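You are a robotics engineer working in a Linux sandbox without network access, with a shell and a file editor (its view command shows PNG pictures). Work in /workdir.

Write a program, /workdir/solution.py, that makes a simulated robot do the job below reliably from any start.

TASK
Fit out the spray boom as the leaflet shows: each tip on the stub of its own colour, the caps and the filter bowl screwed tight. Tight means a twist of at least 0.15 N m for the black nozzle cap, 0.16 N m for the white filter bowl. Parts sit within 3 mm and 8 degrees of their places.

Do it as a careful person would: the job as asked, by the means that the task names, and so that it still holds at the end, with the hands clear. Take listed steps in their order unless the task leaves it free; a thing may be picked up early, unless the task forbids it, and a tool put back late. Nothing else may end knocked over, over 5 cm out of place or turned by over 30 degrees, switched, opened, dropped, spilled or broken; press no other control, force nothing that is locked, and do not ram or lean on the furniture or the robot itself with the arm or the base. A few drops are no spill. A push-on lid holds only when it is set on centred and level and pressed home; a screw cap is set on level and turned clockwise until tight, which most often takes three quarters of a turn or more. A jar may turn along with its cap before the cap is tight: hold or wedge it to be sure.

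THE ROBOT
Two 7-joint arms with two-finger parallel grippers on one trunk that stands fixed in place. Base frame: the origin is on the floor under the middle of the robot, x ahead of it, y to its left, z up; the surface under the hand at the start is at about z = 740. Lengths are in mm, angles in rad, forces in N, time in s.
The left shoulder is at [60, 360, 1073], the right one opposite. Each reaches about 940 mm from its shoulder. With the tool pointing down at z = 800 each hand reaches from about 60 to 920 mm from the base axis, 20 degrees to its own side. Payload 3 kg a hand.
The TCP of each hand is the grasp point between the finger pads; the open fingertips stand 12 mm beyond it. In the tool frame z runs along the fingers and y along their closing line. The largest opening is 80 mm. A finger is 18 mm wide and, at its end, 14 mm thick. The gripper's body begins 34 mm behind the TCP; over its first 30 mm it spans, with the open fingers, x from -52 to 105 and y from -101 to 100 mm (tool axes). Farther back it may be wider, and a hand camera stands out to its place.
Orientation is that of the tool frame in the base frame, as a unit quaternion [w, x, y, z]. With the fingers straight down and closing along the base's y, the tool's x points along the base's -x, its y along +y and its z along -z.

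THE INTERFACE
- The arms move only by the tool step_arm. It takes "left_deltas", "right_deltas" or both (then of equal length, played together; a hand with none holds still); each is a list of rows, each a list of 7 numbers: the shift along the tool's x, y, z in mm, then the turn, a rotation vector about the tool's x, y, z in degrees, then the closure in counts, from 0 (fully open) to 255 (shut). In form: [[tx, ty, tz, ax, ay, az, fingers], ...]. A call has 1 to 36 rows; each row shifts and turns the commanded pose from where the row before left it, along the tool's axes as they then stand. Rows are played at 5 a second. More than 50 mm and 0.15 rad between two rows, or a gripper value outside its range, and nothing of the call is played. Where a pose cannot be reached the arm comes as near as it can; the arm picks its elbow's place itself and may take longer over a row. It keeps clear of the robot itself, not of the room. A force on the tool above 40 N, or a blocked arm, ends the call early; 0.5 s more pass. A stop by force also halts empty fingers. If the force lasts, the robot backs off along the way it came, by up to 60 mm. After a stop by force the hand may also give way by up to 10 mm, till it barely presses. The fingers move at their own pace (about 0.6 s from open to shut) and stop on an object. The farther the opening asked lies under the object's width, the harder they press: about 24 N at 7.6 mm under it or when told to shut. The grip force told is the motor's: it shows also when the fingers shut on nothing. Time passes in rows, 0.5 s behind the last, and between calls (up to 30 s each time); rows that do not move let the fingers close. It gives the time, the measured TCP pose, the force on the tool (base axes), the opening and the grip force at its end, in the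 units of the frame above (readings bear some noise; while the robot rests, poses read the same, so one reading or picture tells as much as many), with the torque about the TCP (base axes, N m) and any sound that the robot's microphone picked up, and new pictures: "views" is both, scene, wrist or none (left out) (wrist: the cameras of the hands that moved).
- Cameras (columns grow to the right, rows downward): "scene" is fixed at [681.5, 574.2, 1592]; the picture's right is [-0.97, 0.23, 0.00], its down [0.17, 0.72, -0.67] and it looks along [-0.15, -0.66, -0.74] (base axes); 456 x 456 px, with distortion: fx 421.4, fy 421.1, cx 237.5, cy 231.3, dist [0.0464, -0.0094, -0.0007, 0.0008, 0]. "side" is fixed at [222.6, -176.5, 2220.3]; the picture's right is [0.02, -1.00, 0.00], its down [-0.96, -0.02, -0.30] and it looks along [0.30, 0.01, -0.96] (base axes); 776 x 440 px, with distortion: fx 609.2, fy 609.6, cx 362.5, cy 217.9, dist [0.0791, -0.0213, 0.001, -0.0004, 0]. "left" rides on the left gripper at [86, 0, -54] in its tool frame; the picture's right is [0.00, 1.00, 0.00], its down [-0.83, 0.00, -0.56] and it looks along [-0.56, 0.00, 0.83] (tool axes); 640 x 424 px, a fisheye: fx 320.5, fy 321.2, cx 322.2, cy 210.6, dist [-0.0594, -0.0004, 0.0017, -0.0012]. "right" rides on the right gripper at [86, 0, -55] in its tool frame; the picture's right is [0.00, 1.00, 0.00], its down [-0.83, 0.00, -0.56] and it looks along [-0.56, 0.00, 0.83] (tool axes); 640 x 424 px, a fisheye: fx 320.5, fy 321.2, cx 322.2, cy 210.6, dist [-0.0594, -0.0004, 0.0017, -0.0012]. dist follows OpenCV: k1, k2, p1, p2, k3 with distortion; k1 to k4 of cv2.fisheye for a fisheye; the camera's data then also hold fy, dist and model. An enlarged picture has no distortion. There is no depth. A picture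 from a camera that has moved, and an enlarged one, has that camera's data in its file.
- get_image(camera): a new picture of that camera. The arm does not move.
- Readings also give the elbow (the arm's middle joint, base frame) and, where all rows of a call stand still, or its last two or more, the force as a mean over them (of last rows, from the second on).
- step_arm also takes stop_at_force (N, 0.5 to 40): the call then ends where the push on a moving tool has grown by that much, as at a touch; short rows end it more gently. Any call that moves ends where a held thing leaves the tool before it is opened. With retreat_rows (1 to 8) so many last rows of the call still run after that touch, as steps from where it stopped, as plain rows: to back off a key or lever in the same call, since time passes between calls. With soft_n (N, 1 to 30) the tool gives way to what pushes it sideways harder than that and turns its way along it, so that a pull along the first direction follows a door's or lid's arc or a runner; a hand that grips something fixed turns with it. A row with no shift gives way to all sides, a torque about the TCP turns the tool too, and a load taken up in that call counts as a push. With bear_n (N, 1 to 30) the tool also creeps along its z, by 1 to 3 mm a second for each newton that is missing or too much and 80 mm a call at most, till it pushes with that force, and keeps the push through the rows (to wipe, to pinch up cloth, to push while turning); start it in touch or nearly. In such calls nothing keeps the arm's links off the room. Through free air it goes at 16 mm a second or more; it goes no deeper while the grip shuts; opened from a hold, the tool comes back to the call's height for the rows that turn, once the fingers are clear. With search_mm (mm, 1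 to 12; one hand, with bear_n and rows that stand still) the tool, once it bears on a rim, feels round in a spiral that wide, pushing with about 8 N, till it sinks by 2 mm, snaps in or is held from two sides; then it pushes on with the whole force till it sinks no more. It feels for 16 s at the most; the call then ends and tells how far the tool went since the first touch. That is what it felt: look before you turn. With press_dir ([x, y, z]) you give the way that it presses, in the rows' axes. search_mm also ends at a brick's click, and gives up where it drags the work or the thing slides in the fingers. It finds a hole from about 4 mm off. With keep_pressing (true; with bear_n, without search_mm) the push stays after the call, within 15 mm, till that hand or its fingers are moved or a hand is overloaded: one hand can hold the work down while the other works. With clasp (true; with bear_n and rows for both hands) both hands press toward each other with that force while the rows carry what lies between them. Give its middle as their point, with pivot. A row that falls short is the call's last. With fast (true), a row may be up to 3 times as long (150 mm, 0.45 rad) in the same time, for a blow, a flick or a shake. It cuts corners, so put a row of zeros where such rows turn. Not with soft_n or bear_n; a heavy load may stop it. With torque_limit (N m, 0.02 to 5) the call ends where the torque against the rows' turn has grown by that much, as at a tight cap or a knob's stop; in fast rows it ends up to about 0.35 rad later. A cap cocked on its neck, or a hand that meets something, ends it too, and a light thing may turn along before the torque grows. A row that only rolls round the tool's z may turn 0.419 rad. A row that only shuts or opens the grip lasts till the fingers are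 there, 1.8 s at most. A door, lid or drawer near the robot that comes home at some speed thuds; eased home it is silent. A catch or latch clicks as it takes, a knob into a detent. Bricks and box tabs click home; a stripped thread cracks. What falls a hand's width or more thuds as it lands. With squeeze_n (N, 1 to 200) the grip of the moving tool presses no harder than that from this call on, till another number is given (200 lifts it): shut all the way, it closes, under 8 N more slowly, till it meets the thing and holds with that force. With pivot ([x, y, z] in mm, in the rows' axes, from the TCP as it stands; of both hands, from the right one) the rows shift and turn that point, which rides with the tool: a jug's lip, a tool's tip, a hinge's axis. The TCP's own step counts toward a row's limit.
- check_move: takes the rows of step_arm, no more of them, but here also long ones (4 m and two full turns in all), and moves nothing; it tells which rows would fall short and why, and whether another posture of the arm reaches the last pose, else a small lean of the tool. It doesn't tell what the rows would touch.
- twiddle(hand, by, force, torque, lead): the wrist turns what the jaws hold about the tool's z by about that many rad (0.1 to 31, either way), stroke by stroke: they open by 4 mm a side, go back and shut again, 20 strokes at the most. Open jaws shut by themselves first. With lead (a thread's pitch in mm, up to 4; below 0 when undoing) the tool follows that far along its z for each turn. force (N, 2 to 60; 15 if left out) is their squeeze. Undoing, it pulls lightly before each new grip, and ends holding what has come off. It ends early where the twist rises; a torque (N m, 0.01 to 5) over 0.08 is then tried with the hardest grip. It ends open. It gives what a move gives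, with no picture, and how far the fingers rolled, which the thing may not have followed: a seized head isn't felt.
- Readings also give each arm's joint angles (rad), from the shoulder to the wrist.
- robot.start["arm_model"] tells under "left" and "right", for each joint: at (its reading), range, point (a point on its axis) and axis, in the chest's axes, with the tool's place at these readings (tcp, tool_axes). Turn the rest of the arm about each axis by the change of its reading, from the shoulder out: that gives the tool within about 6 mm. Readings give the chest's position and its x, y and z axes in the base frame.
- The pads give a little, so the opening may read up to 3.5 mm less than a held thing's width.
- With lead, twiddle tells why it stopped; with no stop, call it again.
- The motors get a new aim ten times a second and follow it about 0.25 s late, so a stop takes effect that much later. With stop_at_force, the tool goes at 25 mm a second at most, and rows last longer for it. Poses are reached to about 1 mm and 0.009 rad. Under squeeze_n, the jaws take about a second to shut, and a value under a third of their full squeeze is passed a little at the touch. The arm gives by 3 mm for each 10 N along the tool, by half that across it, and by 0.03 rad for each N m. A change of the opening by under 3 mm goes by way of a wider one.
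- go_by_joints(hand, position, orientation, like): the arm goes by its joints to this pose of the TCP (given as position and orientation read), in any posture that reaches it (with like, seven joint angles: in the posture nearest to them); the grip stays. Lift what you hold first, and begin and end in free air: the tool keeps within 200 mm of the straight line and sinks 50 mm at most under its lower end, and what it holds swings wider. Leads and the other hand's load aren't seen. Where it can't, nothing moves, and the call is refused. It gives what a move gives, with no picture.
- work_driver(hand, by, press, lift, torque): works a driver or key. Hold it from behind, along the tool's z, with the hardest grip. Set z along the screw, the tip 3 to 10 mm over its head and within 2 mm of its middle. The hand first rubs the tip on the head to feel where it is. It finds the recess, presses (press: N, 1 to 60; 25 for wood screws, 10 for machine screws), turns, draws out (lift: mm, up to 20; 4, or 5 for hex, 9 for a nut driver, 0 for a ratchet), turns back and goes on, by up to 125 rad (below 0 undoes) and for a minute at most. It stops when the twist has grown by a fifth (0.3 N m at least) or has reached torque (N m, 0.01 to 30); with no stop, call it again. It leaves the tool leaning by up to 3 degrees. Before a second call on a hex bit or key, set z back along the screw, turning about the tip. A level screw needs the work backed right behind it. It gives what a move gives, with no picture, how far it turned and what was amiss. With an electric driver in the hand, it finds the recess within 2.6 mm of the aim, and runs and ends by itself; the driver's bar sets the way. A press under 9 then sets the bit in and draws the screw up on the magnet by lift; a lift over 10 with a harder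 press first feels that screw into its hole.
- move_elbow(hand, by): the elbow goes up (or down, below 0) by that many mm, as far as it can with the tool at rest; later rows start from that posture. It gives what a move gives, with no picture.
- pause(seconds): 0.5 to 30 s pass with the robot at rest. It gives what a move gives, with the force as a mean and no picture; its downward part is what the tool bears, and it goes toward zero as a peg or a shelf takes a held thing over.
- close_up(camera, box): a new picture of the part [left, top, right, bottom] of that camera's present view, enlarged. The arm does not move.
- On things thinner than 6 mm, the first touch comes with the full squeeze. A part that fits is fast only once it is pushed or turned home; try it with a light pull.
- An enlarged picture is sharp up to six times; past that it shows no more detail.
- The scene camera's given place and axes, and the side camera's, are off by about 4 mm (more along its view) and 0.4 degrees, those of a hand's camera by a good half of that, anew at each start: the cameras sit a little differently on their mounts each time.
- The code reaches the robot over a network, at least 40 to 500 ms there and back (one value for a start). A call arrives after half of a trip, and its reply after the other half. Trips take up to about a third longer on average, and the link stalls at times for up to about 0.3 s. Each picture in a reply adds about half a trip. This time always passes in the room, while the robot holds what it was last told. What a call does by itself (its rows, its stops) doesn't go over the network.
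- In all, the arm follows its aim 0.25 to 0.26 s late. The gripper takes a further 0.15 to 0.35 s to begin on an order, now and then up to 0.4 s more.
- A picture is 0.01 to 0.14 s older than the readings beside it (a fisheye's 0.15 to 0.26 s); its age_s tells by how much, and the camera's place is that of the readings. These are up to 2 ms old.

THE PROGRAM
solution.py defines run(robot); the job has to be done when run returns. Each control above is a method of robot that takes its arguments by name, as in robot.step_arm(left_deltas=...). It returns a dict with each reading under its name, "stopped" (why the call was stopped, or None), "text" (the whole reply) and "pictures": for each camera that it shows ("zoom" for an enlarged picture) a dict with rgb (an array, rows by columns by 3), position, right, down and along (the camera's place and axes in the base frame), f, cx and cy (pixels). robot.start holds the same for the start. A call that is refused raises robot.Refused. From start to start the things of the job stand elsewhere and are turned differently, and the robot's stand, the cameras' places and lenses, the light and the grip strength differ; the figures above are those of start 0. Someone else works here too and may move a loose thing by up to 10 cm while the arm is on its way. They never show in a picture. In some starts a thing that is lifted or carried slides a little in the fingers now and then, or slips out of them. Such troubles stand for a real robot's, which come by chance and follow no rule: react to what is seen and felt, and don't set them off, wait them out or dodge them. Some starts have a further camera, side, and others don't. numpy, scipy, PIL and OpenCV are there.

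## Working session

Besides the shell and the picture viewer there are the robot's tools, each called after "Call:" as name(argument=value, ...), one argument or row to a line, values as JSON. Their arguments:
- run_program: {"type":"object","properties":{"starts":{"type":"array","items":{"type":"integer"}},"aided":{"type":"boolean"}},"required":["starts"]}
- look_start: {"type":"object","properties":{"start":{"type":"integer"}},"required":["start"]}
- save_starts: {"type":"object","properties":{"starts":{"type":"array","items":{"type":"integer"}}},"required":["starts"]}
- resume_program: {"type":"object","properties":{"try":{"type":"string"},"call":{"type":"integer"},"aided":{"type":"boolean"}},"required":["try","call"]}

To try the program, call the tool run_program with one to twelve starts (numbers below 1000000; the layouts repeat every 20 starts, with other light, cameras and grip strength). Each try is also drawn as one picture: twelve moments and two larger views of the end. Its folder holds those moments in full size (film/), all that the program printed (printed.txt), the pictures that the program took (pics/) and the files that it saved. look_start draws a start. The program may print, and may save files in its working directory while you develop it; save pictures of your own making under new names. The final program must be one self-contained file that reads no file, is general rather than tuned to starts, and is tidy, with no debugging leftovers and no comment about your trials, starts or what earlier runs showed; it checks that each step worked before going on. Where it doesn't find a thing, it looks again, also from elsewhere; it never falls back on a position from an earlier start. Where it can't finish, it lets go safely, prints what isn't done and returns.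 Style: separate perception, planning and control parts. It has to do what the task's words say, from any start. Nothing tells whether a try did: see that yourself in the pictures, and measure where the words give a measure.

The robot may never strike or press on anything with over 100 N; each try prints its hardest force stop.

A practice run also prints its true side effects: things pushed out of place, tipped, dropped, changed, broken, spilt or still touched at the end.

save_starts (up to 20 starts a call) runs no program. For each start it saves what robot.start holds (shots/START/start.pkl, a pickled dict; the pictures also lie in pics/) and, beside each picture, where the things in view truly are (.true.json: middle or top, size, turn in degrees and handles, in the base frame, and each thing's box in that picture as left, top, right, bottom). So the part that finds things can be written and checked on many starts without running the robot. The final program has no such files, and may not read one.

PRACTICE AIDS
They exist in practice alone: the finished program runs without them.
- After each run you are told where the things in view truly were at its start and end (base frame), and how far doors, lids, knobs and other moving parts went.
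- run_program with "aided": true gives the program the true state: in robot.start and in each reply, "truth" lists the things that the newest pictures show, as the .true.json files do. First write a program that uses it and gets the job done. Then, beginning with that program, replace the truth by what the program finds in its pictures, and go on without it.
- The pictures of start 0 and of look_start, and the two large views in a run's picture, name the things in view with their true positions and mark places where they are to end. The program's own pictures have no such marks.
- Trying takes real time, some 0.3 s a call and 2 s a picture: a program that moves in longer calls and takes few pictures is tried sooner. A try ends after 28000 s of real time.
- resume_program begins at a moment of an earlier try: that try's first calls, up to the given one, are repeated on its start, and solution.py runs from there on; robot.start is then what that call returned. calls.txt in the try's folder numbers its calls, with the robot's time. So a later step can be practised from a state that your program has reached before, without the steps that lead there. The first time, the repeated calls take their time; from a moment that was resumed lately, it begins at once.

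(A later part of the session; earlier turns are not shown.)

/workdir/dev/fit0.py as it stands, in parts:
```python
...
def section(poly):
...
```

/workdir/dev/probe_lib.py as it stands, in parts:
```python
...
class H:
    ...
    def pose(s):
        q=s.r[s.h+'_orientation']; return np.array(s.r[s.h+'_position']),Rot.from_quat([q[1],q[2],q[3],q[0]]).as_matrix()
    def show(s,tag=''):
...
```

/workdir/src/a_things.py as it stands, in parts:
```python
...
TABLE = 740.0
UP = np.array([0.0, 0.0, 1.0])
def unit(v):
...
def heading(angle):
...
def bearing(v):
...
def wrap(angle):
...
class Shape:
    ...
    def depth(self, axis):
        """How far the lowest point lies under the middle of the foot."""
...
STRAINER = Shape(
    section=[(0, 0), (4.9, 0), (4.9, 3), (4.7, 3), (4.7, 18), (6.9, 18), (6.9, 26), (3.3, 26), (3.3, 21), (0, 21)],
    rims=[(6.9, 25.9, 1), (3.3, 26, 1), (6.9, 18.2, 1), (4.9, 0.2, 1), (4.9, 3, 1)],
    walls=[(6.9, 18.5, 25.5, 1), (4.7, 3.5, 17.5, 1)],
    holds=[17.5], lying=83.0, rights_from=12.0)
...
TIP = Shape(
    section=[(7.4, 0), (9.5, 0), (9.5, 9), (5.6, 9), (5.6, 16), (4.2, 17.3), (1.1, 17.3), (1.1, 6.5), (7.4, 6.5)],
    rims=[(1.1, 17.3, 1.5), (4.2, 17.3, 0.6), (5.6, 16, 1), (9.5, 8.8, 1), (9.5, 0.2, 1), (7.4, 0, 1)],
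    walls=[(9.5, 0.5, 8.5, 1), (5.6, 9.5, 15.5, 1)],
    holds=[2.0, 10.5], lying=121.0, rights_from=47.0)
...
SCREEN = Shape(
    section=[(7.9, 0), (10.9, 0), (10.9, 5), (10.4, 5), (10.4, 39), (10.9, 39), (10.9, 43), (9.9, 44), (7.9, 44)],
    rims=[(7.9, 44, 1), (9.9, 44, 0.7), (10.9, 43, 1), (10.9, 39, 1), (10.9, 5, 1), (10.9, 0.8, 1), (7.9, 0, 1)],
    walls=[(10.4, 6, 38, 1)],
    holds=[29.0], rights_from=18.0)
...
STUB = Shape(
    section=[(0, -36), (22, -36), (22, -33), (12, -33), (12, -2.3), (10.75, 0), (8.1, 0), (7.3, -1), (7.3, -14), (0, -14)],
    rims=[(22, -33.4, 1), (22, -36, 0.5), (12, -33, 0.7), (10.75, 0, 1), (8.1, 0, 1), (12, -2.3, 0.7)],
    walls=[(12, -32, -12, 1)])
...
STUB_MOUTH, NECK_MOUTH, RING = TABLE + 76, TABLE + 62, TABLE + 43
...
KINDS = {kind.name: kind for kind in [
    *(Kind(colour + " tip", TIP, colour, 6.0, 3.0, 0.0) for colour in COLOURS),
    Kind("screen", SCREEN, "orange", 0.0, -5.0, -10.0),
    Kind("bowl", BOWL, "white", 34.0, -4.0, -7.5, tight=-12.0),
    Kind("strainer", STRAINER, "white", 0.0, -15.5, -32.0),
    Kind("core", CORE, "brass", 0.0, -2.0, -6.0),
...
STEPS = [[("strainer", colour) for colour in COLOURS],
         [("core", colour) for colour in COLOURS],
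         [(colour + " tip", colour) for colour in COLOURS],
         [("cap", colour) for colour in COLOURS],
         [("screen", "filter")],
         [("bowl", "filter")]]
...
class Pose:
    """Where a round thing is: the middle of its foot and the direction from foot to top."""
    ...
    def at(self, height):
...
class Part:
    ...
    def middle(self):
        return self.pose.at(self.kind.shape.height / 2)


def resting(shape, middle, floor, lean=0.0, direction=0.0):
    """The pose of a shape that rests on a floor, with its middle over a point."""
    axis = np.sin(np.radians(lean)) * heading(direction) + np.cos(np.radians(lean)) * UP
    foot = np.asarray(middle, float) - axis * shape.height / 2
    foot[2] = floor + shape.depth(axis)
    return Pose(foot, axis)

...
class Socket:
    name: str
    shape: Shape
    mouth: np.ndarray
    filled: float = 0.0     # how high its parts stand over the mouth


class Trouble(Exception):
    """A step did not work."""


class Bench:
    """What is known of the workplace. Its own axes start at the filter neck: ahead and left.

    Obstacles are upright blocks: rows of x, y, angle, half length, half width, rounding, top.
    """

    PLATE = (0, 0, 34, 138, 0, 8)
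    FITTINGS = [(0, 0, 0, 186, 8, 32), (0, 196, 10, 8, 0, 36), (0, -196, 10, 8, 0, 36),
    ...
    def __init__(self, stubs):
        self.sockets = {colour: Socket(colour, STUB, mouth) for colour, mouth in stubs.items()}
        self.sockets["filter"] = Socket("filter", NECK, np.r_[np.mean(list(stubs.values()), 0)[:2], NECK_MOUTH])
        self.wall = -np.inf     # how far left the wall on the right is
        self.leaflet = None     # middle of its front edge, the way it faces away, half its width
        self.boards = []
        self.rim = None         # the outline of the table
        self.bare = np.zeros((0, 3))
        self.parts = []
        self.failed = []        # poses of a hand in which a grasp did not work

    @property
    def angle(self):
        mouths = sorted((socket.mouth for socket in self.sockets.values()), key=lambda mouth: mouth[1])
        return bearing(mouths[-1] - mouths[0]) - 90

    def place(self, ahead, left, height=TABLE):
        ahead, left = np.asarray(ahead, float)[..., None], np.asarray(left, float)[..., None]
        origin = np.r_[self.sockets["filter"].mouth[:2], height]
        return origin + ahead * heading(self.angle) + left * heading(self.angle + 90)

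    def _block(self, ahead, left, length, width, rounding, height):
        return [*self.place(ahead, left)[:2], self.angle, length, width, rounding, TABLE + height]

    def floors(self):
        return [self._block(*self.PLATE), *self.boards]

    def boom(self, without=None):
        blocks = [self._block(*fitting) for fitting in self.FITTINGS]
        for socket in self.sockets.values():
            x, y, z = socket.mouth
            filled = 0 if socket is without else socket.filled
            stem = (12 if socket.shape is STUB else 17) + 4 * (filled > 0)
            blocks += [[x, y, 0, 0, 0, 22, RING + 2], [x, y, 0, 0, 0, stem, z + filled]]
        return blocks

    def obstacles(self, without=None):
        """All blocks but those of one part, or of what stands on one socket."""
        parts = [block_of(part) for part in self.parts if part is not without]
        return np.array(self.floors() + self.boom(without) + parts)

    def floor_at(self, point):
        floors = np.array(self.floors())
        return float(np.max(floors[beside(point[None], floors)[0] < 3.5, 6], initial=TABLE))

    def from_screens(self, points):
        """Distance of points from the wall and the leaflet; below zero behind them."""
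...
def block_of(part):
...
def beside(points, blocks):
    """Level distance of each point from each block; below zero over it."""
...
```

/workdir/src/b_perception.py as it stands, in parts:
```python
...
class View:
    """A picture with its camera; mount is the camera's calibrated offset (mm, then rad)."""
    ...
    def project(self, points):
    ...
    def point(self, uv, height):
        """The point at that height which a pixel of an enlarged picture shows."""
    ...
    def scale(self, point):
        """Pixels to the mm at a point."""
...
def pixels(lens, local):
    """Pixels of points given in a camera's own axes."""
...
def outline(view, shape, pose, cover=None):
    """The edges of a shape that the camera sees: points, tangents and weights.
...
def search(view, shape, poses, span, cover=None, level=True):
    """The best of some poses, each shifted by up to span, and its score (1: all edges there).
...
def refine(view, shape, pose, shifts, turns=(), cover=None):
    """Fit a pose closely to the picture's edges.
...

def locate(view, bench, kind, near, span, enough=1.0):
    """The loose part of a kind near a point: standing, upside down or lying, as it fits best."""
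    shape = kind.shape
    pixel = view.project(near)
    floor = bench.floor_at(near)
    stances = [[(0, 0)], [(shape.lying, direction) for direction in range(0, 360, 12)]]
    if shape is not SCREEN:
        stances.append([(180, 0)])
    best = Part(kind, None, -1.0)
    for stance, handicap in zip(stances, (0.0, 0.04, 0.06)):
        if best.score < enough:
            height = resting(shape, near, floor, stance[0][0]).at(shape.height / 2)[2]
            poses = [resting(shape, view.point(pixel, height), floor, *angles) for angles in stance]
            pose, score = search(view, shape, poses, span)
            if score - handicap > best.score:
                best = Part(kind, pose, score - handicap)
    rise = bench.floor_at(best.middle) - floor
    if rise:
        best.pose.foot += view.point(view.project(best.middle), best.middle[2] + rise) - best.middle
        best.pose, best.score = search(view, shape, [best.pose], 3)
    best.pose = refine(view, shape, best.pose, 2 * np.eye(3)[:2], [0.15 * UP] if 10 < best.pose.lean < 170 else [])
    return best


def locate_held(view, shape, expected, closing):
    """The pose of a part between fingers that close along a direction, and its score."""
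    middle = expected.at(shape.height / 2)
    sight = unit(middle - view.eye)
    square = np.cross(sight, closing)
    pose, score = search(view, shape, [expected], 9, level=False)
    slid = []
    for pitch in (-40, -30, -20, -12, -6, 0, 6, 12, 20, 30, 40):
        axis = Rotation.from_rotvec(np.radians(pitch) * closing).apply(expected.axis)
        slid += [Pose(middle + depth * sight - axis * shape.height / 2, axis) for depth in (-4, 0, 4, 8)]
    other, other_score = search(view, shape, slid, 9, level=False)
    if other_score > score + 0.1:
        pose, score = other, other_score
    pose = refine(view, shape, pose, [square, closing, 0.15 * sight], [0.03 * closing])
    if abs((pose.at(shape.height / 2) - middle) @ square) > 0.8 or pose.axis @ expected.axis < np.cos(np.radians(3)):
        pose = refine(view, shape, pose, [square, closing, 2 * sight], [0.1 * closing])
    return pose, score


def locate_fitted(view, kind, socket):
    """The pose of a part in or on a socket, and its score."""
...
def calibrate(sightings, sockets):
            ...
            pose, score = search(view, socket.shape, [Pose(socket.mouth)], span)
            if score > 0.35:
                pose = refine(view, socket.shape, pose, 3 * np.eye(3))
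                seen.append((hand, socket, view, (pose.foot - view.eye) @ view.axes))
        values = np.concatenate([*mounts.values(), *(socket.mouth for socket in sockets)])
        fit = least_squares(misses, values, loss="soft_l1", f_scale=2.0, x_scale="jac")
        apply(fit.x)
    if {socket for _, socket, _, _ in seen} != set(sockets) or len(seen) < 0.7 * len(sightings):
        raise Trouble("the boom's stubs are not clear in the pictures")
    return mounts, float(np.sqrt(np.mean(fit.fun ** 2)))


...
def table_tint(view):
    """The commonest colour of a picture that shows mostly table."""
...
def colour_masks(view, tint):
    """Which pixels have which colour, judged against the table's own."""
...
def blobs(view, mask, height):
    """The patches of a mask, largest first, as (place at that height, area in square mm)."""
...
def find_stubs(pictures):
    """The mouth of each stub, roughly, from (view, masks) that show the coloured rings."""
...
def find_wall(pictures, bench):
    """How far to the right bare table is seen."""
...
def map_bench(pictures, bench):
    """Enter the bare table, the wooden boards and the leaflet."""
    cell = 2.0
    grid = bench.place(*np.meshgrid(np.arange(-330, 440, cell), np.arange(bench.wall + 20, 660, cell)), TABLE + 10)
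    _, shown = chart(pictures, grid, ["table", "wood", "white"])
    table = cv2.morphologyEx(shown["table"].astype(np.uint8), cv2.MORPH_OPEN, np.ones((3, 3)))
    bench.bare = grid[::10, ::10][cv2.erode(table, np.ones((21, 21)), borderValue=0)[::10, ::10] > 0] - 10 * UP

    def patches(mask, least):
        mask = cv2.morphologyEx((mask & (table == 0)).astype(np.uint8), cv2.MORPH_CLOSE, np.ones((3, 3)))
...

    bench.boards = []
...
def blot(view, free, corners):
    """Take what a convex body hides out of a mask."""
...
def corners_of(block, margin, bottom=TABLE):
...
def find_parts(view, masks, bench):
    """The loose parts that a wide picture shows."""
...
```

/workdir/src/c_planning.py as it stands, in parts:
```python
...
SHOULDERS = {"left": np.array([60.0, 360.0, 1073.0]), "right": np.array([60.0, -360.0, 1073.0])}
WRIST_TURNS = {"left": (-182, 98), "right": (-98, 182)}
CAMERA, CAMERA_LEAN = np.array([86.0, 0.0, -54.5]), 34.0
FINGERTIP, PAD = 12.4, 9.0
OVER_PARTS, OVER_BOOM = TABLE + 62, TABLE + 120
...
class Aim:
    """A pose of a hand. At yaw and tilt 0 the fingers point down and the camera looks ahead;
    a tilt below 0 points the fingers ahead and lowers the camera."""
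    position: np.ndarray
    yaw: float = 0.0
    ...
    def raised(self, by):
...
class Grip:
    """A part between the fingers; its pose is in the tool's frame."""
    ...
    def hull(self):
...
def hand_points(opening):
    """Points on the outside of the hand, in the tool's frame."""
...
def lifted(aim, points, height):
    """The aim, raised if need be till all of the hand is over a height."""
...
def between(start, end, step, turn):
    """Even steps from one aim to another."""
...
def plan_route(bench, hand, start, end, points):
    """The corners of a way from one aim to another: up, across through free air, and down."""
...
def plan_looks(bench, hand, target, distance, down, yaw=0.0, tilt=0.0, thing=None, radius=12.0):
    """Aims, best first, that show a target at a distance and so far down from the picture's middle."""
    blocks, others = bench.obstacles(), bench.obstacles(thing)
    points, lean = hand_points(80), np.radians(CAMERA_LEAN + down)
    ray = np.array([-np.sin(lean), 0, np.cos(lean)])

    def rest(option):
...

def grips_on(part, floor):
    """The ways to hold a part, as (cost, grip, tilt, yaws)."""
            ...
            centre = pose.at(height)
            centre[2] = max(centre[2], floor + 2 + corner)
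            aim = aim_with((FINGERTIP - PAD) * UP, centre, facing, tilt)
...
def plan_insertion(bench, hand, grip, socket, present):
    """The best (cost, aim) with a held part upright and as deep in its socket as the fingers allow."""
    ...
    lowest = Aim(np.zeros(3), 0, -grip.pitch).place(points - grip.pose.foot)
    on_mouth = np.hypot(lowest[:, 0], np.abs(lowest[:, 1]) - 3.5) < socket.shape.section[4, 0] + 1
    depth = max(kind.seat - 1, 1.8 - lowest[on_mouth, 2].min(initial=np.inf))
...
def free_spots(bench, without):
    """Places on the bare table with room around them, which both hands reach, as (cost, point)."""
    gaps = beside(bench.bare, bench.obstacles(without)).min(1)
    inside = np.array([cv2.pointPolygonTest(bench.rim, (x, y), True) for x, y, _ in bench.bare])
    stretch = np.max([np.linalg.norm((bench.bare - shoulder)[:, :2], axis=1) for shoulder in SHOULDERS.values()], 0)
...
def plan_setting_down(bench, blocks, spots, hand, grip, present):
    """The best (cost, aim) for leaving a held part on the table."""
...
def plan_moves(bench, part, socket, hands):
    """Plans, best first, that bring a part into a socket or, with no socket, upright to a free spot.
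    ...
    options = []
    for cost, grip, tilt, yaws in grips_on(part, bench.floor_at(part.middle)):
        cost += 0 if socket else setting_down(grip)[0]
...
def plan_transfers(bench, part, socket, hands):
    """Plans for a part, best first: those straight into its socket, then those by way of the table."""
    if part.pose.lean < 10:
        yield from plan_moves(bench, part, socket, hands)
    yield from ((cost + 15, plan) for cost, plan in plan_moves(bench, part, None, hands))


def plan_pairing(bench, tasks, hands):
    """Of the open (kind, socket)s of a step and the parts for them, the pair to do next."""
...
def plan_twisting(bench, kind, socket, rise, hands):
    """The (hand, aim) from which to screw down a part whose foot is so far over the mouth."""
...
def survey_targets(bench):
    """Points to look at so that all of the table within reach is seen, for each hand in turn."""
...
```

```bash
cd /workdir/src; python3 - <<'E'
s=open('a_things.py').read()
s=s.replace('''    filled: float = 0.0     # how high its parts stand over the mouth
''','''    filled: float = 0.0     # how high its parts stand over the mouth

    @property
    def radius(self):
        return 12.0 if self.shape is STUB else 17.0
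''')
s=s.replace('''            stem = (12 if socket.shape is STUB else 17) + 4 * (filled > 0)
            blocks += [[x, y, 0, 0, 0, 22, RING + 2], [x, y, 0, 0, 0, stem, z + filled]]''','''            blocks += [[x, y, 0, 0, 0, 22, RING + 2], [x, y, 0, 0, 0, socket.radius + 4 * (filled > 0), z + filled]]''')
s=s.replace('''    def floor_at(self, point):
        floors = np.array(self.floors())
        return float(np.max(floors[beside(point[None], floors)[0] < 3.5, 6], initial=TABLE))
''','''    def floor_at(self, point, slack=0.0):
        floors = np.array(self.floors())
        return float(np.max(floors[beside(point[None], floors)[0] < slack, 6], initial=TABLE))

    def from_edge(self, point):
        """Distance of a point from the table's edge; below zero off the table."""
        return cv2.pointPolygonTest(self.rim, (float(point[0]), float(point[1])), True)
''')
s=s.replace('''        return self.pose.at(self.kind.shape.height / 2)
''','''        return self.pose.at(self.kind.shape.height / 2)

    @property
    def floor(self):
        return self.pose.foot[2] - self.kind.shape.depth(self.pose.axis)

    def overlaps(self, other):
        return np.linalg.norm((self.middle - other.middle)[:2]) < 0.9 * (self.kind.shape.radius + other.kind.shape.radius)
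''')
open('a_things.py','w').write(s)

s=open('c_planning.py').read()
s=s.replace("< socket.shape.section[4, 0] + 1","< socket.radius + 1")
s=s.replace("inside = np.array([cv2.pointPolygonTest(bench.rim, (x, y), True) for x, y, _ in bench.bare])","inside = np.array([bench.from_edge(point) for point in bench.bare])")
s=s.replace("def grips_on(part, floor):","def grips_on(part):").replace("floor + 2 + corner","part.floor + 2 + corner").replace("grips_on(part, bench.floor_at(part.middle))","grips_on(part)")
s=s.replace('''    """Plans for a part, best first: those straight into its socket, then those by way of the table."""
    if part.pose.lean < 10:
        yield from plan_moves(bench, part, socket, hands)
    yield from ((cost + 15, plan) for cost, plan in plan_moves(bench, part, None, hands))
''','''    """Plans for a part, best first: straight into its socket if it stands upright, else by way of the table."""
    direct = plan_moves(bench, part, socket, hands) if part.pose.lean < 10 else ()
    relayed = ((cost + 9, plan) for cost, plan in plan_moves(bench, part, None, hands))
    return (plan for _, plan in heapq.merge(direct, relayed, key=lambda choice: choice[0]))
''')
open('c_planning.py','w').write(s)

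s=open('b_perception.py').read()
a=s.index('def locate(view'); b=s.index('def locate_held')
s=s[:a]+'''def locate(view, bench, kind, near, span, enough=1.0):
    """The loose part of a kind near a point: standing, upside down or lying, as it fits best."""
    shape, pixel = kind.shape, view.project(near)
    stances = [(0.0, [(0, 0)]), (0.04, [(shape.lying, direction) for direction in range(0, 360, 12)])]
    if shape is not SCREEN:
        stances.append((0.06, [(180, 0)]))
    floors = {TABLE, *(floor[6] for floor in bench.floors())}
    best = Part(kind, None, -1.0)
    for (handicap, stance), floor in product(stances, floors):
        middle = view.point(pixel, resting(shape, near, floor, stance[0][0]).at(shape.height / 2)[2])
        if bench.floor_at(middle, -span - 6) <= floor <= bench.floor_at(middle, span + 6) and (
                best.score < enough or handicap == 0):
            pose, score = search(view, shape, [resting(shape, middle, floor, *angles) for angles in stance], span)
            part = Part(kind, pose, score - handicap)
            if not bench.floor_at(part.middle, -3) <= floor <= bench.floor_at(part.middle, 8):
                part.score -= 0.2
            best = max(best, part, key=lambda part: part.score)
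    if best.pose is not None:
        best.pose = refine(view, shape, best.pose, 2 * np.eye(3)[:2], [0.15 * UP] if 10 < best.pose.lean < 170 else [])
    return best


'''+s[b:]
a=s.index('    parts = []\n    for kind in KINDS.values():')
s=s[:a]+'''    parts = []
    for kind in KINDS.values():
        size = np.pi * kind.shape.radius ** 2
        for place, area in blobs(view, masks[kind.colour] & (free > 0), TABLE + 0.7 * kind.shape.height):
            column, row = view.project(place).astype(int)
            if not 0.25 < area / size < 3.2 or not free[row, column]:
                continue
            if bench.from_screens(place) < 0 or bench.from_edge(place) < 0:
                continue
            part = locate(view, bench, kind, place, 6 + kind.shape.height / 4, enough=0.55)
            if part.score > (0.25 if kind.shape is TIP else 0.4) and coloured(view, masks, part):
                parts.append(part)
                blot(view, free, corners_of(block_of(part), 1.5, part.floor))
    return parts


def coloured(view, masks, part):
    """Whether a part's colour fills much of its outline, and not its surroundings."""
    kind, inside = part.kind, np.ones(view.rgb.shape[:2], np.uint8)
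    blot(view, inside, outline(view, kind.shape, part.pose)[0])
    away = cv2.distanceTransform(inside, cv2.DIST_L2, 3) / view.scale(part.middle)
    mask, around = masks[kind.colour], (away > 1.5) & (away < 4)
    least = 0.15 if kind.shape in (STRAINER, SCREEN) else 0.3
    return bool(around.any() and (away == 0).any() and mask[away == 0].mean() > mask[around].mean() + least)


def merge_parts(parts):
    """Of several sightings of one place, keep the clearest."""
    kept = []
    for part in sorted(parts, key=lambda part: -part.score):
        if not any(part.overlaps(other) for other in kept):
            kept.append(part)
    return kept
'''
s=s.replace('''    bench.bare = grid''','''    bench.rim = cv2.convexHull(grid[cv2.erode(table, np.ones((9, 9))) > 0][:, :2].astype(np.float32))
    bench.bare = grid''')
open('b_perception.py','w').write(s)
E
cat > d_control.py <<'E'


# ======================================================================================
# Control
# ======================================================================================

class Arm:
    """One arm with its gripper and camera. It keeps track of the pose that it has commanded."""

    SQUEEZE = 18.0
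    WIDE = (172, 0, 472, 300)

    def __init__(self, robot, hand):
        self.robot, self.hand, self.reading = robot, hand, robot.start
        self.lens = robot.start["pictures"][hand]
        self.mount, self.tint, self.grip = np.zeros(6), None, None
        self.opening = round(min(80.0, float(self.read("opening"))))
        self.resume()

    def read(self, name):
        return np.array(self.reading[f"{self.hand}_{name}"], float)

    def measured(self):
        w, x, y, z = self.read("orientation")
        return self.read("position"), Rotation.from_quat([x, y, z, w]).as_matrix()

    def resume(self):
        """Go on from the measured pose."""
        position, self.axes = self.measured()
        middle = bearing(position - SHOULDERS[self.hand]) + np.mean(WRIST_TURNS[self.hand])
        yaw = middle + wrap(bearing(self.axes[:, 1]) - 90 - middle)
        along = self.axes[:, 2]
        self.aim = Aim(position, yaw, bearing([-along[2], -along @ heading(yaw)]))

    def points(self):
        """The outside of the hand and of what it holds, in the tool's frame."""
        if self.grip is None:
            return hand_points(self.opening)
        return np.vstack([hand_points(round(self.grip.width)), self.grip.hull()])

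    # ---- Moving

    def _rows(self, corners, step, turn, rests=1):
        closure = round(255 * (1 - self.opening / 80))
        rows, aim, axes = [], self.aim, self.axes
        for corner in corners:
            for after in between(aim, corner, step, turn):
                turned = Rotation.from_matrix(axes.T @ after.axes).as_rotvec(degrees=True)
                rows.append([*map(float, np.r_[(after.position - aim.position) @ axes, turned]), closure])
                aim, axes = after, after.axes
            rows += [[0.0] * 6 + [closure]] * rests
        return rows

    def _step(self, rows, **options):
        self.reading = self.robot.step_arm(**{f"{self.hand}_deltas": rows}, **options)
        return self.reading["stopped"]

    def can(self, corners):
        """Whether the arm reaches all the way through some aims."""
        try:
            reply = self.robot.check_move(**{f"{self.hand}_deltas": self._rows(corners, 250, 40, rests=0)})
        except self.robot.Refused:
            return False
        return "fall short" not in reply["text"]

    def follow(self, corners, step=45.0, **options):
        """Move through some aims; return why the robot stopped, if it did."""
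        rows, goal, stopped = self._rows(corners, step, 7.5), corners[-1], None
        while rows and not stopped:
            stopped, rows = self._step(rows[:36], **options), rows[36:]
        position, axes = self.measured()
        shift, turn = position - goal.position, Rotation.from_matrix(goal.axes.T @ axes).as_rotvec()
        if stopped or np.linalg.norm(shift) > 5 or np.linalg.norm(turn) > 0.05:
            self.resume()
            stopped = stopped or "the arm fell short"
        else:
            self.aim = replace(goal, position=goal.position + 0.3 * shift)
            self.axes = goal.axes @ Rotation.from_rotvec(0.3 * turn).as_matrix()
        if self.grip is not None and self.read("opening") < 0.4 * self.grip.width:
            lost, self.grip = self.grip.kind, None
            raise Dropped(f"the {lost.name} has left the fingers", position)
        return stopped

    def go(self, corners, step=45.0):
        """Move through free air."""
        stopped = self.follow(corners, step)
        if stopped:
            raise Trouble(f"the {self.hand} hand did not get where it should: {stopped}")

    def settle(self, aim, own=np.zeros(3), step=10.0):
        """Move to an aim and correct, till a point of the hand is within the arm's precision of its place."""
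        for _ in range(6):
            self.go([aim], step)
            position, axes = self.measured()
            miss = position + axes @ own - aim.place(own)
            if np.hypot(miss[0], miss[1]) < 0.5 and abs(miss[2]) < 0.8:
                break

    def lower(self, aim, step, force):
        """Move slowly, till there or till a touch."""
        self.follow([aim], step, stop_at_force=force)

    # ---- Gripping

    def open(self, opening):
        opening = min(80, round(opening))
        if opening != self.opening:
            self.opening, self.grip = opening, None
            self._step(self._rows([self.aim], 1, 1, rests=0), squeeze_n=200)
            self.axes = self.aim.axes

    def close(self, kind, pose, width):
        """Shut the fingers on a part; return whether they hold something of its width."""
        self.opening = 0
        self._step([[0.0] * 6 + [255]], squeeze_n=self.SQUEEZE)
        if -4 < self.read("opening") - width < 2.5:
            self.note_grip(kind, pose, width)
        return self.grip is not None

    def note_grip(self, kind, pose, width):
        """Enter where a part is in the fingers, which centre it and set it square between them."""
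        position, axes = self.measured()
        middle, axis = (pose.at(kind.shape.height / 2) - position) @ axes, unit(pose.axis @ axes * [1, 0, 1])
        self.grip = Grip(kind, Pose(middle * [1, 0, 1] - axis * kind.shape.height / 2, axis), width)

    def held_pose(self):
        position, axes = self.measured()
        return Pose(position + axes @ self.grip.pose.foot, axes @ self.grip.pose.axis)

    def twist(self, by, torque):
        """Turn a screwed part; return how far the fingers rolled and whether the twist reached the torque."""
        self.reading = self.robot.twiddle(hand=self.hand, by=by, force=15, torque=torque, lead=1.3 * np.sign(by))
        self.opening = round(min(80.0, float(self.read("opening"))))
        self.resume()
        return abs(self.reading["fingers rolled"]), "torque" in (self.reading["stopped"] or "")

    # ---- Looking

    def view(self, box=None):
        """A part of the camera's picture, enlarged, or else all of it."""
        if box is None:
            return View(self.robot.get_image(camera=self.hand)["pictures"][self.hand], self.mount)
        return View(self.robot.close_up(camera=self.hand, box=[int(edge) for edge in box])["pictures"]["zoom"], self.mount)

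    def view_of(self, point, radius):
        """An enlarged picture of what is within a radius of a point."""
        position, axes = self.measured()
        camera = Aim(np.zeros(3), 0, CAMERA_LEAN).axes * [1, 1, -1]
        local = ((point - position) @ axes - CAMERA) @ camera[:, [1, 0, 2]] * [1, 1, 1]
        half = np.clip(self.lens["f"] * radius / np.linalg.norm(local), 54, 150)
        middle = np.clip(pixels(self.lens, local), half, np.array(self.lens["rgb"].shape[1::-1]) - half)
        return self.view([*(middle - half), *(middle + half)])

    def with_masks(self, view):
        return view, colour_masks(view, self.tint)
E
python3 - <<'E'
s=open('/workdir/src/d_control.py').read()
s=s.replace('''        camera = Aim(np.zeros(3), 0, CAMERA_LEAN).axes * [1, 1, -1]
        local = ((point - position) @ axes - CAMERA) @ camera[:, [1, 0, 2]] * [1, 1, 1]
''','''        local = CAMERA_AXES @ ((point - position) @ axes - CAMERA)
''')
open('/workdir/src/d_control.py','w').write(s)
s=open('/workdir/src/c_planning.py').read()
s=s.replace('''CAMERA, CAMERA_LEAN = np.array([86.0, 0.0, -54.5]), 34.0
''','''CAMERA = np.array([86.0, 0.0, -54.5])
CAMERA_AXES = np.array([[0, 1, 0], [-0.827, 0, -0.562], [-0.562, 0, 0.827]])    # right, down, along
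''')
s=s.replace('''    points, lean = hand_points(80), np.radians(CAMERA_LEAN + down)
    ray = np.array([-np.sin(lean), 0, np.cos(lean)])
''','''    points, ray = hand_points(80), heading(down)[:2] @ CAMERA_AXES[[2, 1]]
''')
open('/workdir/src/c_planning.py','w').write(s)
s=open('/workdir/src/a_things.py').read()
s=s.replace('''    """A step did not work."""
''','''    """A step did not work."""


class Dropped(Trouble):
    """A part has left the fingers."""

    def __init__(self, message, position):
        super().__init__(message)
        self.position = position
''')
open('/workdir/src/a_things.py','w').write(s)
E
cat > e_job.py <<'E'


# ======================================================================================
# The job
# ======================================================================================

PARKED = {"left": Aim(np.array([330.0, 430.0, 1000.0])), "right": Aim(np.array([330.0, -380.0, 1000.0]))}


class Job:
    def __init__(self, robot):
        self.arms = {hand: Arm(robot, hand) for hand in SHOULDERS}
        self.active = "left"
        self.bench = None
        self.todo = [task for step in STEPS for task in step]
        self.loose = {name: sum(kind == name for kind, _ in self.todo) for name in KINDS}

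    # ---- Getting about

    def hands(self):
        """For each hand its yaw and the cost of using it."""
        return {hand: (arm.aim.yaw, 0.0 if hand == self.active else 1.0) for hand, arm in self.arms.items()}

    def use(self, hand):
        """The arm of a hand, with the other one out of its way."""
        for arm in self.arms.values():
            if arm.hand != hand:
                self.park(arm)
        self.active = hand
        return self.arms[hand]

    def park(self, arm):
        if np.linalg.norm(arm.aim.position - PARKED[arm.hand].position) > 20:
            self.travel(arm, PARKED[arm.hand])

    def travel(self, arm, aim):
        corners = plan_route(self.bench, arm.hand, arm.aim, aim, arm.points())
        arm.go(corners)

    def can_travel(self, arm, *aims):
        try:
            legs = [plan_route(self.bench, arm.hand, *leg, arm.points()) for leg in zip((arm.aim, *aims), aims)]
        except Trouble:
            return False
        return arm.can([corner for leg in legs for corner in leg])

    def face(self, hands, target, distance, down, **wishes):
        """Bring one of some hands to where it has a good view of a target; return its arm."""
        def looks(hand):
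            yaw, extra = hands[hand]
            return ((cost + extra, hand, aim) for cost, aim in plan_looks(self.bench, hand, target, distance, down, yaw, **wishes))

        for _, hand, aim in islice(heapq.merge(*map(looks, hands), key=lambda look: look[0]), 8):
            arm = self.use(hand)
            if self.can_travel(arm, aim):
                self.travel(arm, aim)
                return arm
        raise Trouble("no hand gets to where it could see")

    # ---- Getting to know the bench

    def find_boom(self):
        """From high up, find the stubs and the wall."""
        for x, left, right in ((480, 200, -330), (400, 100, -260), (560, 260, -300)):
            pictures, whole = [], []
            for hand, y, inward in (("right", right, 140), ("left", left, -140)):
                self.arms[hand].go([replace(self.arms[hand].aim, position=np.array([x, y, 1150.0]))])
            for hand, inward in (("right", 140), ("left", -140)):
                arm = self.arms[hand]
                view = arm.view(Arm.WIDE)
                arm.tint = table_tint(view)
                pictures += map(arm.with_masks, (view, arm.view(np.add(Arm.WIDE, [inward, 0, inward, 0]))))
                whole.append(arm.with_masks(arm.view()))
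            try:
                self.bench = Bench(find_stubs(pictures))
            except Trouble as trouble:
                print(f"Looking again: {trouble}")
                continue
            self.bench.wall = find_wall(whole + pictures, self.bench)
            return
        raise Trouble("the boom is not in sight")

    def calibrate(self):
        """Look at the sockets from several sides, to learn exactly where they and the cameras are."""
        sockets = sorted(self.bench.sockets.values(), key=lambda socket: -socket.mouth[1])
        sightings = []
        for hand, (outer, inner, neck), side in (("right", sockets[:1:-1], 1), ("left", sockets[:3], -1)):
            for socket, yaw, tilt, distance, down in (
                    (outer, 0, 0, 260, -5), (outer, -70, 0, 135, 8), (outer, 0, 0, 135, 8),
                    (inner, 0, 25, 135, 8), (inner, 0, -15, 135, 14), (inner, 70, 0, 135, 8), (inner, 150, 0, 135, 8),
                    (neck, 60, 0, 150, 3), (neck, 0, 0, 150, 3)):
                arm = self.face({hand: (side * yaw, 0)}, socket.mouth, distance, down, tilt=tilt)
                sightings.append((hand, socket, arm.view_of(socket.mouth - 15 * UP, 38)))
        mounts, _ = calibrate(sightings, sockets)
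        for hand, mount in mounts.items():
            self.arms[hand].mount = mount

    def survey(self, yaw=0.0):
        """Look over all of the table for the boards, the leaflet and the loose parts."""
        pictures = []
        for hand, target in survey_targets(self.bench):
            arm = self.face({hand: (yaw, 0)}, target, 355, -11)
            pictures.append(arm.with_masks(arm.view(Arm.WIDE)))
        map_bench(pictures, self.bench)
        found = merge_parts([part for picture in pictures for part in find_parts(*picture, self.bench)])
        self.bench.parts = [part for name, count in self.loose.items()
                            for part in [part for part in found if part.kind.name == name][:count]]

    def note_parts(self, arm):
        """Add the parts in a hand's view that are not known yet."""
        for part in merge_parts(find_parts(*arm.with_masks(arm.view(Arm.WIDE)), self.bench)):
            if part.score > 0.5 and self.loose[part.kind.name] and not any(map(part.overlaps, self.bench.parts)):
                self.bench.parts.append(part)

    def look_around(self, point):
        self.note_parts(self.face({hand: (0, extra) for hand, (_, extra) in self.hands().items()},
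                                  np.r_[point[:2], TABLE], 340, -11))

    def lacking(self, names):
        return [name for name in names if sum(part.kind.name == name for part in self.bench.parts) < self.loose[name]]

    def find_missing(self, names):
        for yaw in (0, -50, 50):
            if self.lacking(names):
                print(f"Looking for: {', '.join(self.lacking(names))}")
                self.survey(yaw)
        if self.lacking(names):
            raise Missing(f"not found: {', '.join(self.lacking(names))}")

    # ---- Taking and leaving parts

    def sight(self, hand, part, yaw):
        """Look closely at a part and its neighbours; return whether it is as it was thought to be."""
        shape = part.kind.shape
        arm = self.face({hand: (yaw, 0)}, part.middle, 150 + shape.height / 2, 3, thing=part, radius=shape.radius)
        view, masks = arm.with_masks(arm.view_of(part.middle, 14 + np.hypot(shape.radius, shape.height / 2)))
        seen = locate(view, self.bench, part.kind, part.middle, 9)
        if seen.score < 0.42 or not coloured(view, masks, seen):
            print(f"The {part.kind.name} is not where it was")
            self.bench.parts.remove(part)
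            self.look_around(part.middle)
            return False
        same = abs(seen.pose.lean - part.pose.lean) < 10
        part.pose, part.score = seen.pose, seen.score
        self.note_parts(arm)
        return same

    def pick(self, arm, part, plan):
        arm.open(plan.opening)
        above = lifted(plan.pick.raised(15), arm.points(), OVER_PARTS)
        self.travel(arm, above)
        arm.lower(plan.pick, 5, 5)
        if np.linalg.norm(arm.read("position") - plan.pick.position) < 2.5:
            arm.settle(plan.pick)
            if arm.close(part.kind, part.pose, plan.grip.width):
                self.bench.parts.remove(part)
                arm.go([plan.pick.raised(24)], 8)
                return
        self.bench.failed.append(plan.pick)
        arm.open(plan.opening)
        arm.go([above], 15)
        raise Trouble(f"the fingers did not get hold of the {part.kind.name}")

    def check_grip(self, arm):
        """See where the part is in the fingers; return whether it is near where it was thought to be."""
        grip, expected = arm.grip, arm.held_pose()
        shape = grip.kind.shape
        view = arm.view_of(expected.at(shape.height / 2), 12 + np.hypot(shape.radius, shape.height / 2))
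        pose, score = locate_held(view, shape, expected, arm.axes[:, 1])
        if score < 0.3:
            raise Trouble(f"the {grip.kind.name} is not clear in the fingers")
        arm.note_grip(grip.kind, pose, grip.width)
        return np.linalg.norm(arm.grip.pose.foot - grip.pose.foot) < 3 and abs(arm.grip.pitch - grip.pitch) < 4

    def let_go(self, arm):
        arm.open(arm.grip.width + 8)
        arm.go([arm.aim.raised(24)], 8)

    def set_down(self, arm, look=True):
        """Leave the held part on a free spot of the table, upright if the grip allows."""
        bench = self.bench
        for _ in range(3):
            _, place = plan_setting_down(bench, bench.obstacles(), free_spots(bench, None), arm.hand, arm.grip, arm.aim.yaw)
            if place is None:
                raise Trouble("there is no room to put a part down")
            self.travel(arm, place.raised(30))
            if not look or self.check_grip(arm):
                break
        arm.lower(place.raised(12), 5, 3)
        arm.lower(place.raised(-0.7), 1.5, 3)
        kind, pose = arm.grip.kind, arm.held_pose()
        self.let_go(arm)
        if look and pose.lean < kind.shape.rights_from:
            bench.parts.append(Part(kind, resting(kind.shape, pose.foot, TABLE)))
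        else:
            self.look_around(pose.foot)

    # ---- Fitting

    def insert(self, arm, socket):
        """Put the held part in or on a socket and let go of it."""
        kind = arm.grip.kind

        def aim_at(height=None):
            _, place = plan_insertion(self.bench, arm.hand, arm.grip, socket, arm.aim.yaw)
            if place is None:
                raise Trouble(f"the {kind.name} cannot be put in as it is held")
            foot = place.place(arm.grip.pose.foot)
            return place if height is None else place.raised(socket.mouth[2] + height - foot[2])

        tries = iter([(0, 0), (0, 0), (1, 0), (-1, 0), (0, 1), (0, -1)])
        for _ in range(10):
            self.travel(arm, aim_at(kind.meets + 16))
            if not self.check_grip(arm):
                continue
            ahead, left = next(tries, (0, 0))
            offset = ahead * heading(arm.aim.yaw) + left * heading(arm.aim.yaw + 90)
            near, place = (replace(aim, position=aim.position + offset) for aim in (aim_at(kind.meets + 3), aim_at()))
            arm.settle(near, arm.grip.pose.foot)
            arm.lower(place, 2.5, 4)
            if arm.held_pose().foot[2] - socket.mouth[2] < kind.guided + 1.2:
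                return self.let_go(arm)
            print(f"The {kind.name} catches on the {socket.name} socket")
            arm.go([near.raised(8)], 8)
        raise Trouble(f"the {kind.name} does not go into the {socket.name} socket")

    def inspect(self, kind, socket):
        """How far the foot of a part is over the mouth of its socket; None if it is not seen there."""
        target = socket.mouth + max(0.0, kind.seat + kind.shape.height / 2) * UP
        for turn in (0, 50, -100):
            hands = {hand: (yaw + turn, extra) for hand, (yaw, extra) in self.hands().items()}
            arm = self.face(hands, target, 135 + kind.shape.height, 2, thing=socket)
            pose, score = locate_fitted(arm.view_of(target, 14 + kind.shape.height * 0.7), kind, socket)
            if score > 0.35:
                return pose.foot[2] - socket.mouth[2]
        return None

    def over_fitted(self, kind, socket, rise):
        """Bring open fingers, pointing down, around a part on its socket; return their arm."""
        hand, aim = plan_twisting(self.bench, kind, socket, rise, self.hands())
        arm = self.use(hand)
        arm.open(2 * kind.shape.radius + 16)
        self.travel(arm, aim.raised(25 + kind.shape.height / 2))
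        arm.lower(aim, 5, 5)
        if np.linalg.norm(arm.read("position") - aim.position) < 2.5:
            arm.settle(aim)
        return arm

    def seat(self, kind, socket):
        """See that a part which was let go sits as it should; if not, take it and put it in anew."""
        for _ in range(3):
            socket.filled = max(socket.filled, kind.seat + kind.shape.height)
            rise = self.inspect(kind, socket)
            if rise is not None and rise < kind.seat + 2:
                return
            print(f"The {kind.name} does not sit right on the {socket.name} socket")
            rise = kind.guided if rise is None else max(rise, kind.guided)
            arm = self.over_fitted(kind, socket, rise)
            if not arm.close(kind, Pose(socket.mouth + rise * UP), 2 * kind.shape.radius):
                arm.open(2 * kind.shape.radius + 16)
                raise Dropped(f"the {kind.name} is not on the {socket.name} socket", socket.mouth)
            self.insert(arm, socket)
        raise Trouble(f"the {kind.name} will not sit on the {socket.name} socket")

    def tighten(self, kind, socket):
        """Screw a part down till it is home and takes well over the twist that is asked for."""
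        rise, turned = kind.seat, 0.0
        for _ in range(8):
            arm = self.over_fitted(kind, socket, rise)
            rolled, stiff = arm.twist(12, 0.22)
            turned += rolled
            if stiff:
                arm.twist(1, 0.28)
            elif turned < 24:
                rise = max(kind.tight, rise - rolled * 1.3 / (2 * np.pi))
                continue
            rise = self.inspect(kind, socket)
            if rise is None:
                break
            if stiff and rise < kind.tight + 1.5:
                return
        raise Missing(f"the {kind.name} on the {socket.name} socket does not screw down")

    def advance(self, tasks):
        """Bring one part nearer to its place."""
        part, socket = plan_pairing(self.bench, tasks, self.hands())
        kind = part.kind
        plan = next(plan_transfers(self.bench, part, socket, self.hands()), None)
        if plan is None:
            self.sight(self.active, part, 0)
            raise Trouble(f"there is no way to take the {kind.name}")
        if not self.sight(plan.hand, part, plan.pick.yaw):
            return
        arm = self.arms[plan.hand]
        for plan in islice(plan_transfers(self.bench, part, socket, {arm.hand: (arm.aim.yaw, 0)}), 8):
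            if self.can_travel(arm, plan.pick, plan.place):
                break
            self.bench.failed.append(plan.pick)
        else:
            raise Trouble(f"the {arm.hand} hand cannot take the {kind.name}")
        self.pick(arm, part, plan)
        if not plan.direct:
            return self.set_down(arm)
        self.insert(arm, socket)
        self.seat(kind, socket)
        self.loose[kind.name] -= 1
        if not self.loose[kind.name]:
            self.bench.parts = [other for other in self.bench.parts if other.kind is not kind]
        if kind.tight is not None:
            self.tighten(kind, socket)
        self.todo.remove((kind.name, socket.name))
        print(f"Fitted: {kind.name} on the {socket.name} socket")

    def recover(self, trouble):
        """Empty the hands, and look for a part that has fallen."""
        for arm in self.arms.values():
            if arm.grip is not None:
                self.set_down(arm, look=False)
            elif arm.opening == 0:
                arm.open(30)
        if isinstance(trouble, Dropped):
            self.look_around(trouble.position)

    def do(self, step):
        trouble, troubles = None, 0
        for _ in range(60):
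            tasks = [(KINDS[kind], self.bench.sockets[socket]) for kind, socket in step if (kind, socket) in self.todo]
            if not tasks:
                return
            try:
                if trouble is not None:
                    self.recover(trouble)
                    trouble = None
                self.find_missing({kind.name for kind, _ in tasks})
                self.advance(tasks)
            except Missing:
                raise
            except Trouble as new:
                print(f"Trouble: {new}")
                trouble, troubles = new, troubles + 1
                if troubles > 12:
                    break
        raise Trouble("too many things went wrong")

    def finish(self):
        """Put down what is held and take the hands away."""
        for arm in sorted(self.arms.values(), key=lambda arm: arm.hand != self.active):
            if self.bench is not None:
                if arm.grip is not None:
                    self.set_down(arm, look=False)
                self.park(arm)


def run(robot):
    job = Job(robot)
    try:
        job.find_boom()
        job.calibrate()
        job.survey()
        for step in STEPS:
            job.do(step)
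    except (Trouble, robot.Refused) as trouble:
        print(f"Stopped: {trouble}")
    try:
        job.finish()
    except (Trouble, robot.Refused) as trouble:
        print(f"The hands are not put away: {trouble}")
    for kind, socket in job.todo:
        print(f"Not done: {kind} on the {socket} socket")
    if not job.todo:
        print("The boom is fitted out")
E
python3 - <<'E'
s=open('/workdir/src/a_things.py').read()
s=s.replace('''class Dropped(Trouble):''','''class Missing(Trouble):
    """Something that the job cannot do without."""


class Dropped(Trouble):''')
open('/workdir/src/a_things.py','w').write(s)
E
cd ../dev; python3 t_survey.py 2>&1 | cut -c1-330
```

```text
0 neck [ 648. -110.] ang 0.5 wall -626.0 leaf (array([906., -50.]), 3, 215) boards [[58, 98, 760], [29, 99, 752]] 1362 13s
   OFF brass swirl core [683.0, 218.0, 766.0] 0 [675.57 221.62 766.  ] 0.0 0.7267006039619446
   OFF brass swirl core [692.0, 173.0, 766.0] 0 [683.63 177.37 766.  ] 0.0 0.7116504907608032
   err max 9.4 min score 0.65 {} []
1 neck [602. -57.] ang -0.3 wall -626.0 leaf (array([874., -59.]), 0, 214) boards [[99, 59, 760], [30, 102, 752]] 1063 9s
   err max 5.9 min score 0.40 {'strainer': 5, 'cap': 6} [('cap', [625.0, -156.0, 764.0], 90, 0.44), ('cap', [627.0, 31.0, 764.0], 90, 0.42), ('strainer', [755.0, -132.0, 753.0], 180, 0.4)]
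2 neck [648. -60.] ang 0.2 wall -626.0 leaf (array([ 906., -143.]), -1, 213) boards [[96, 57, 760], [99, 29, 752]] 1327 12s
   err max 4.2 min score 0.71 {} []
3 neck [700. -61.] ang 0.7 wall -626.0 leaf None boards [[62, 99, 760], [29, 101, 752]] 1304 13s
   err max 4.5 min score 0.66 {} []
4 neck [597. -62.] ang -0.1 wall -622.0 leaf (array([853., -93.]), 1, 210) boards [[97, 58, 760], [102, 30, 752]] 1078 8s
   OFF brass swirl core [705.0, 189.0, 766.0] 0 [702.12 183.71 766.  ] 0.0 0.7310596704483032
   err max 6.0 min score 0.44 {'cap': 6} [('cap', [625.0, 31.0, 764.0], 90, 0.48), ('cap', [620.0, -173.0, 764.0], 90, 0.44)]
6 neck [ 649. -161.] ang -0.3 wall -622.0 leaf (array([894., -60.]), 0, 210) boards [[97, 58, 760], [100, 30, 752]] 1097 14s
   err max 5.5 min score 0.40 {'cap': 5} [('cap', [676.0, -52.0, 764.0], 90, 0.4)]
7 neck [652. -60.] ang -0.7 wall -622.0 leaf (array([ 907., -117.]), -7, 210) boards [[95, 60, 760], [102, 31, 752]] 1083 11s
   err max 4.4 min score 0.46 {'cap': 5} [('cap', [674.0, -105.0, 764.0], 90, 0.46)]
9 neck [600. -59.] ang -0.0 wall -626.0 leaf (array([829., -29.]), -1, 210) boards [[60, 99, 760], [102, 30, 752]] 1015 9s
   err max 3.9 min score 0.43 {'cap': 6} [('cap', [625.0, -153.0, 764.0], 90, 0.45), ('cap', [628.0, 38.0, 764.0], 90, 0.43)]
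10 neck [ 698. -209.] ang 0.1 wall -622.0 leaf None boards [[97, 59, 760], [28, 101, 752]] 1124 13s
   err max 4.0 min score 0.58 {} []
12 neck [ 649. -109.] ang -0.3 wall -622.0 leaf (array([884.,   8.]), -5, 211) boards [[98, 58, 760], [101, 31, 752]] 1088 11s
   err max 4.0 min score 0.61 {'cap': 5} []
13 neck [699. -61.] ang -0.8 wall -622.0 leaf (array([ 938., -102.]), -4, 210) boards [[58, 97, 760], [101, 29, 752]] 1122 12s
   err max 4.1 min score 0.66 {} []
15 neck [598.  39.] ang -0.1 wall -622.0 leaf (array([869.,  38.]), 3, 213) boards [[97, 57, 760], [102, 30, 752]] 1028 10s
   OFF green nozzle tip [590.0, -251.0, 748.0] 180 [ 597.17 -256.63  748.59] 121.0 0.6242472147941589
   err max 9.1 min score 0.42 {'cap': 7} [('cap', [630.0, -40.0, 764.0], 90, 0.44), ('cap', [630.0, -74.0, 764.0], 90, 0.44), ('cap', [628.0, 135.0, 764.0], 90, 0.42)]
17 neck [599. -60.] ang -0.9 wall -622.0 leaf (array([874., -29.]), -1, 213) boards [[97, 57, 760], [101, 30, 752]] 1071 8s
   OFF brass swirl core [472.0, 153.0, 766.0] 0 [476.48 148.87 766.  ] 0.0 0.7584037780761719
   err max 6.1 min score 0.41 {'cap': 5} [('cap', [629.0, 30.0, 764.0], 90, 0.41)]
18 neck [ 648. -111.] ang -0.3 wall -626.0 leaf (array([881.,  -5.]), 5, 214) boards [[59, 98, 760], [101, 31, 752]] 1332 10s
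   err max 4.5 min score 0.41 {'cap': 5} [('cap', [666.0, -71.0, 764.0], 90, 0.41)]
19 neck [598. -59.] ang -0.2 wall -622.0 leaf (array([860., -99.]), 1, 210) boards [[97, 59, 760], [100, 28, 752]] 1059 7s
   err max 4.8 min score 0.41 {'cap': 6} [('cap', [624.0, -158.0, 764.0], 90, 0.43), ('cap', [621.0, 34.0, 764.0], 90, 0.41)]
```

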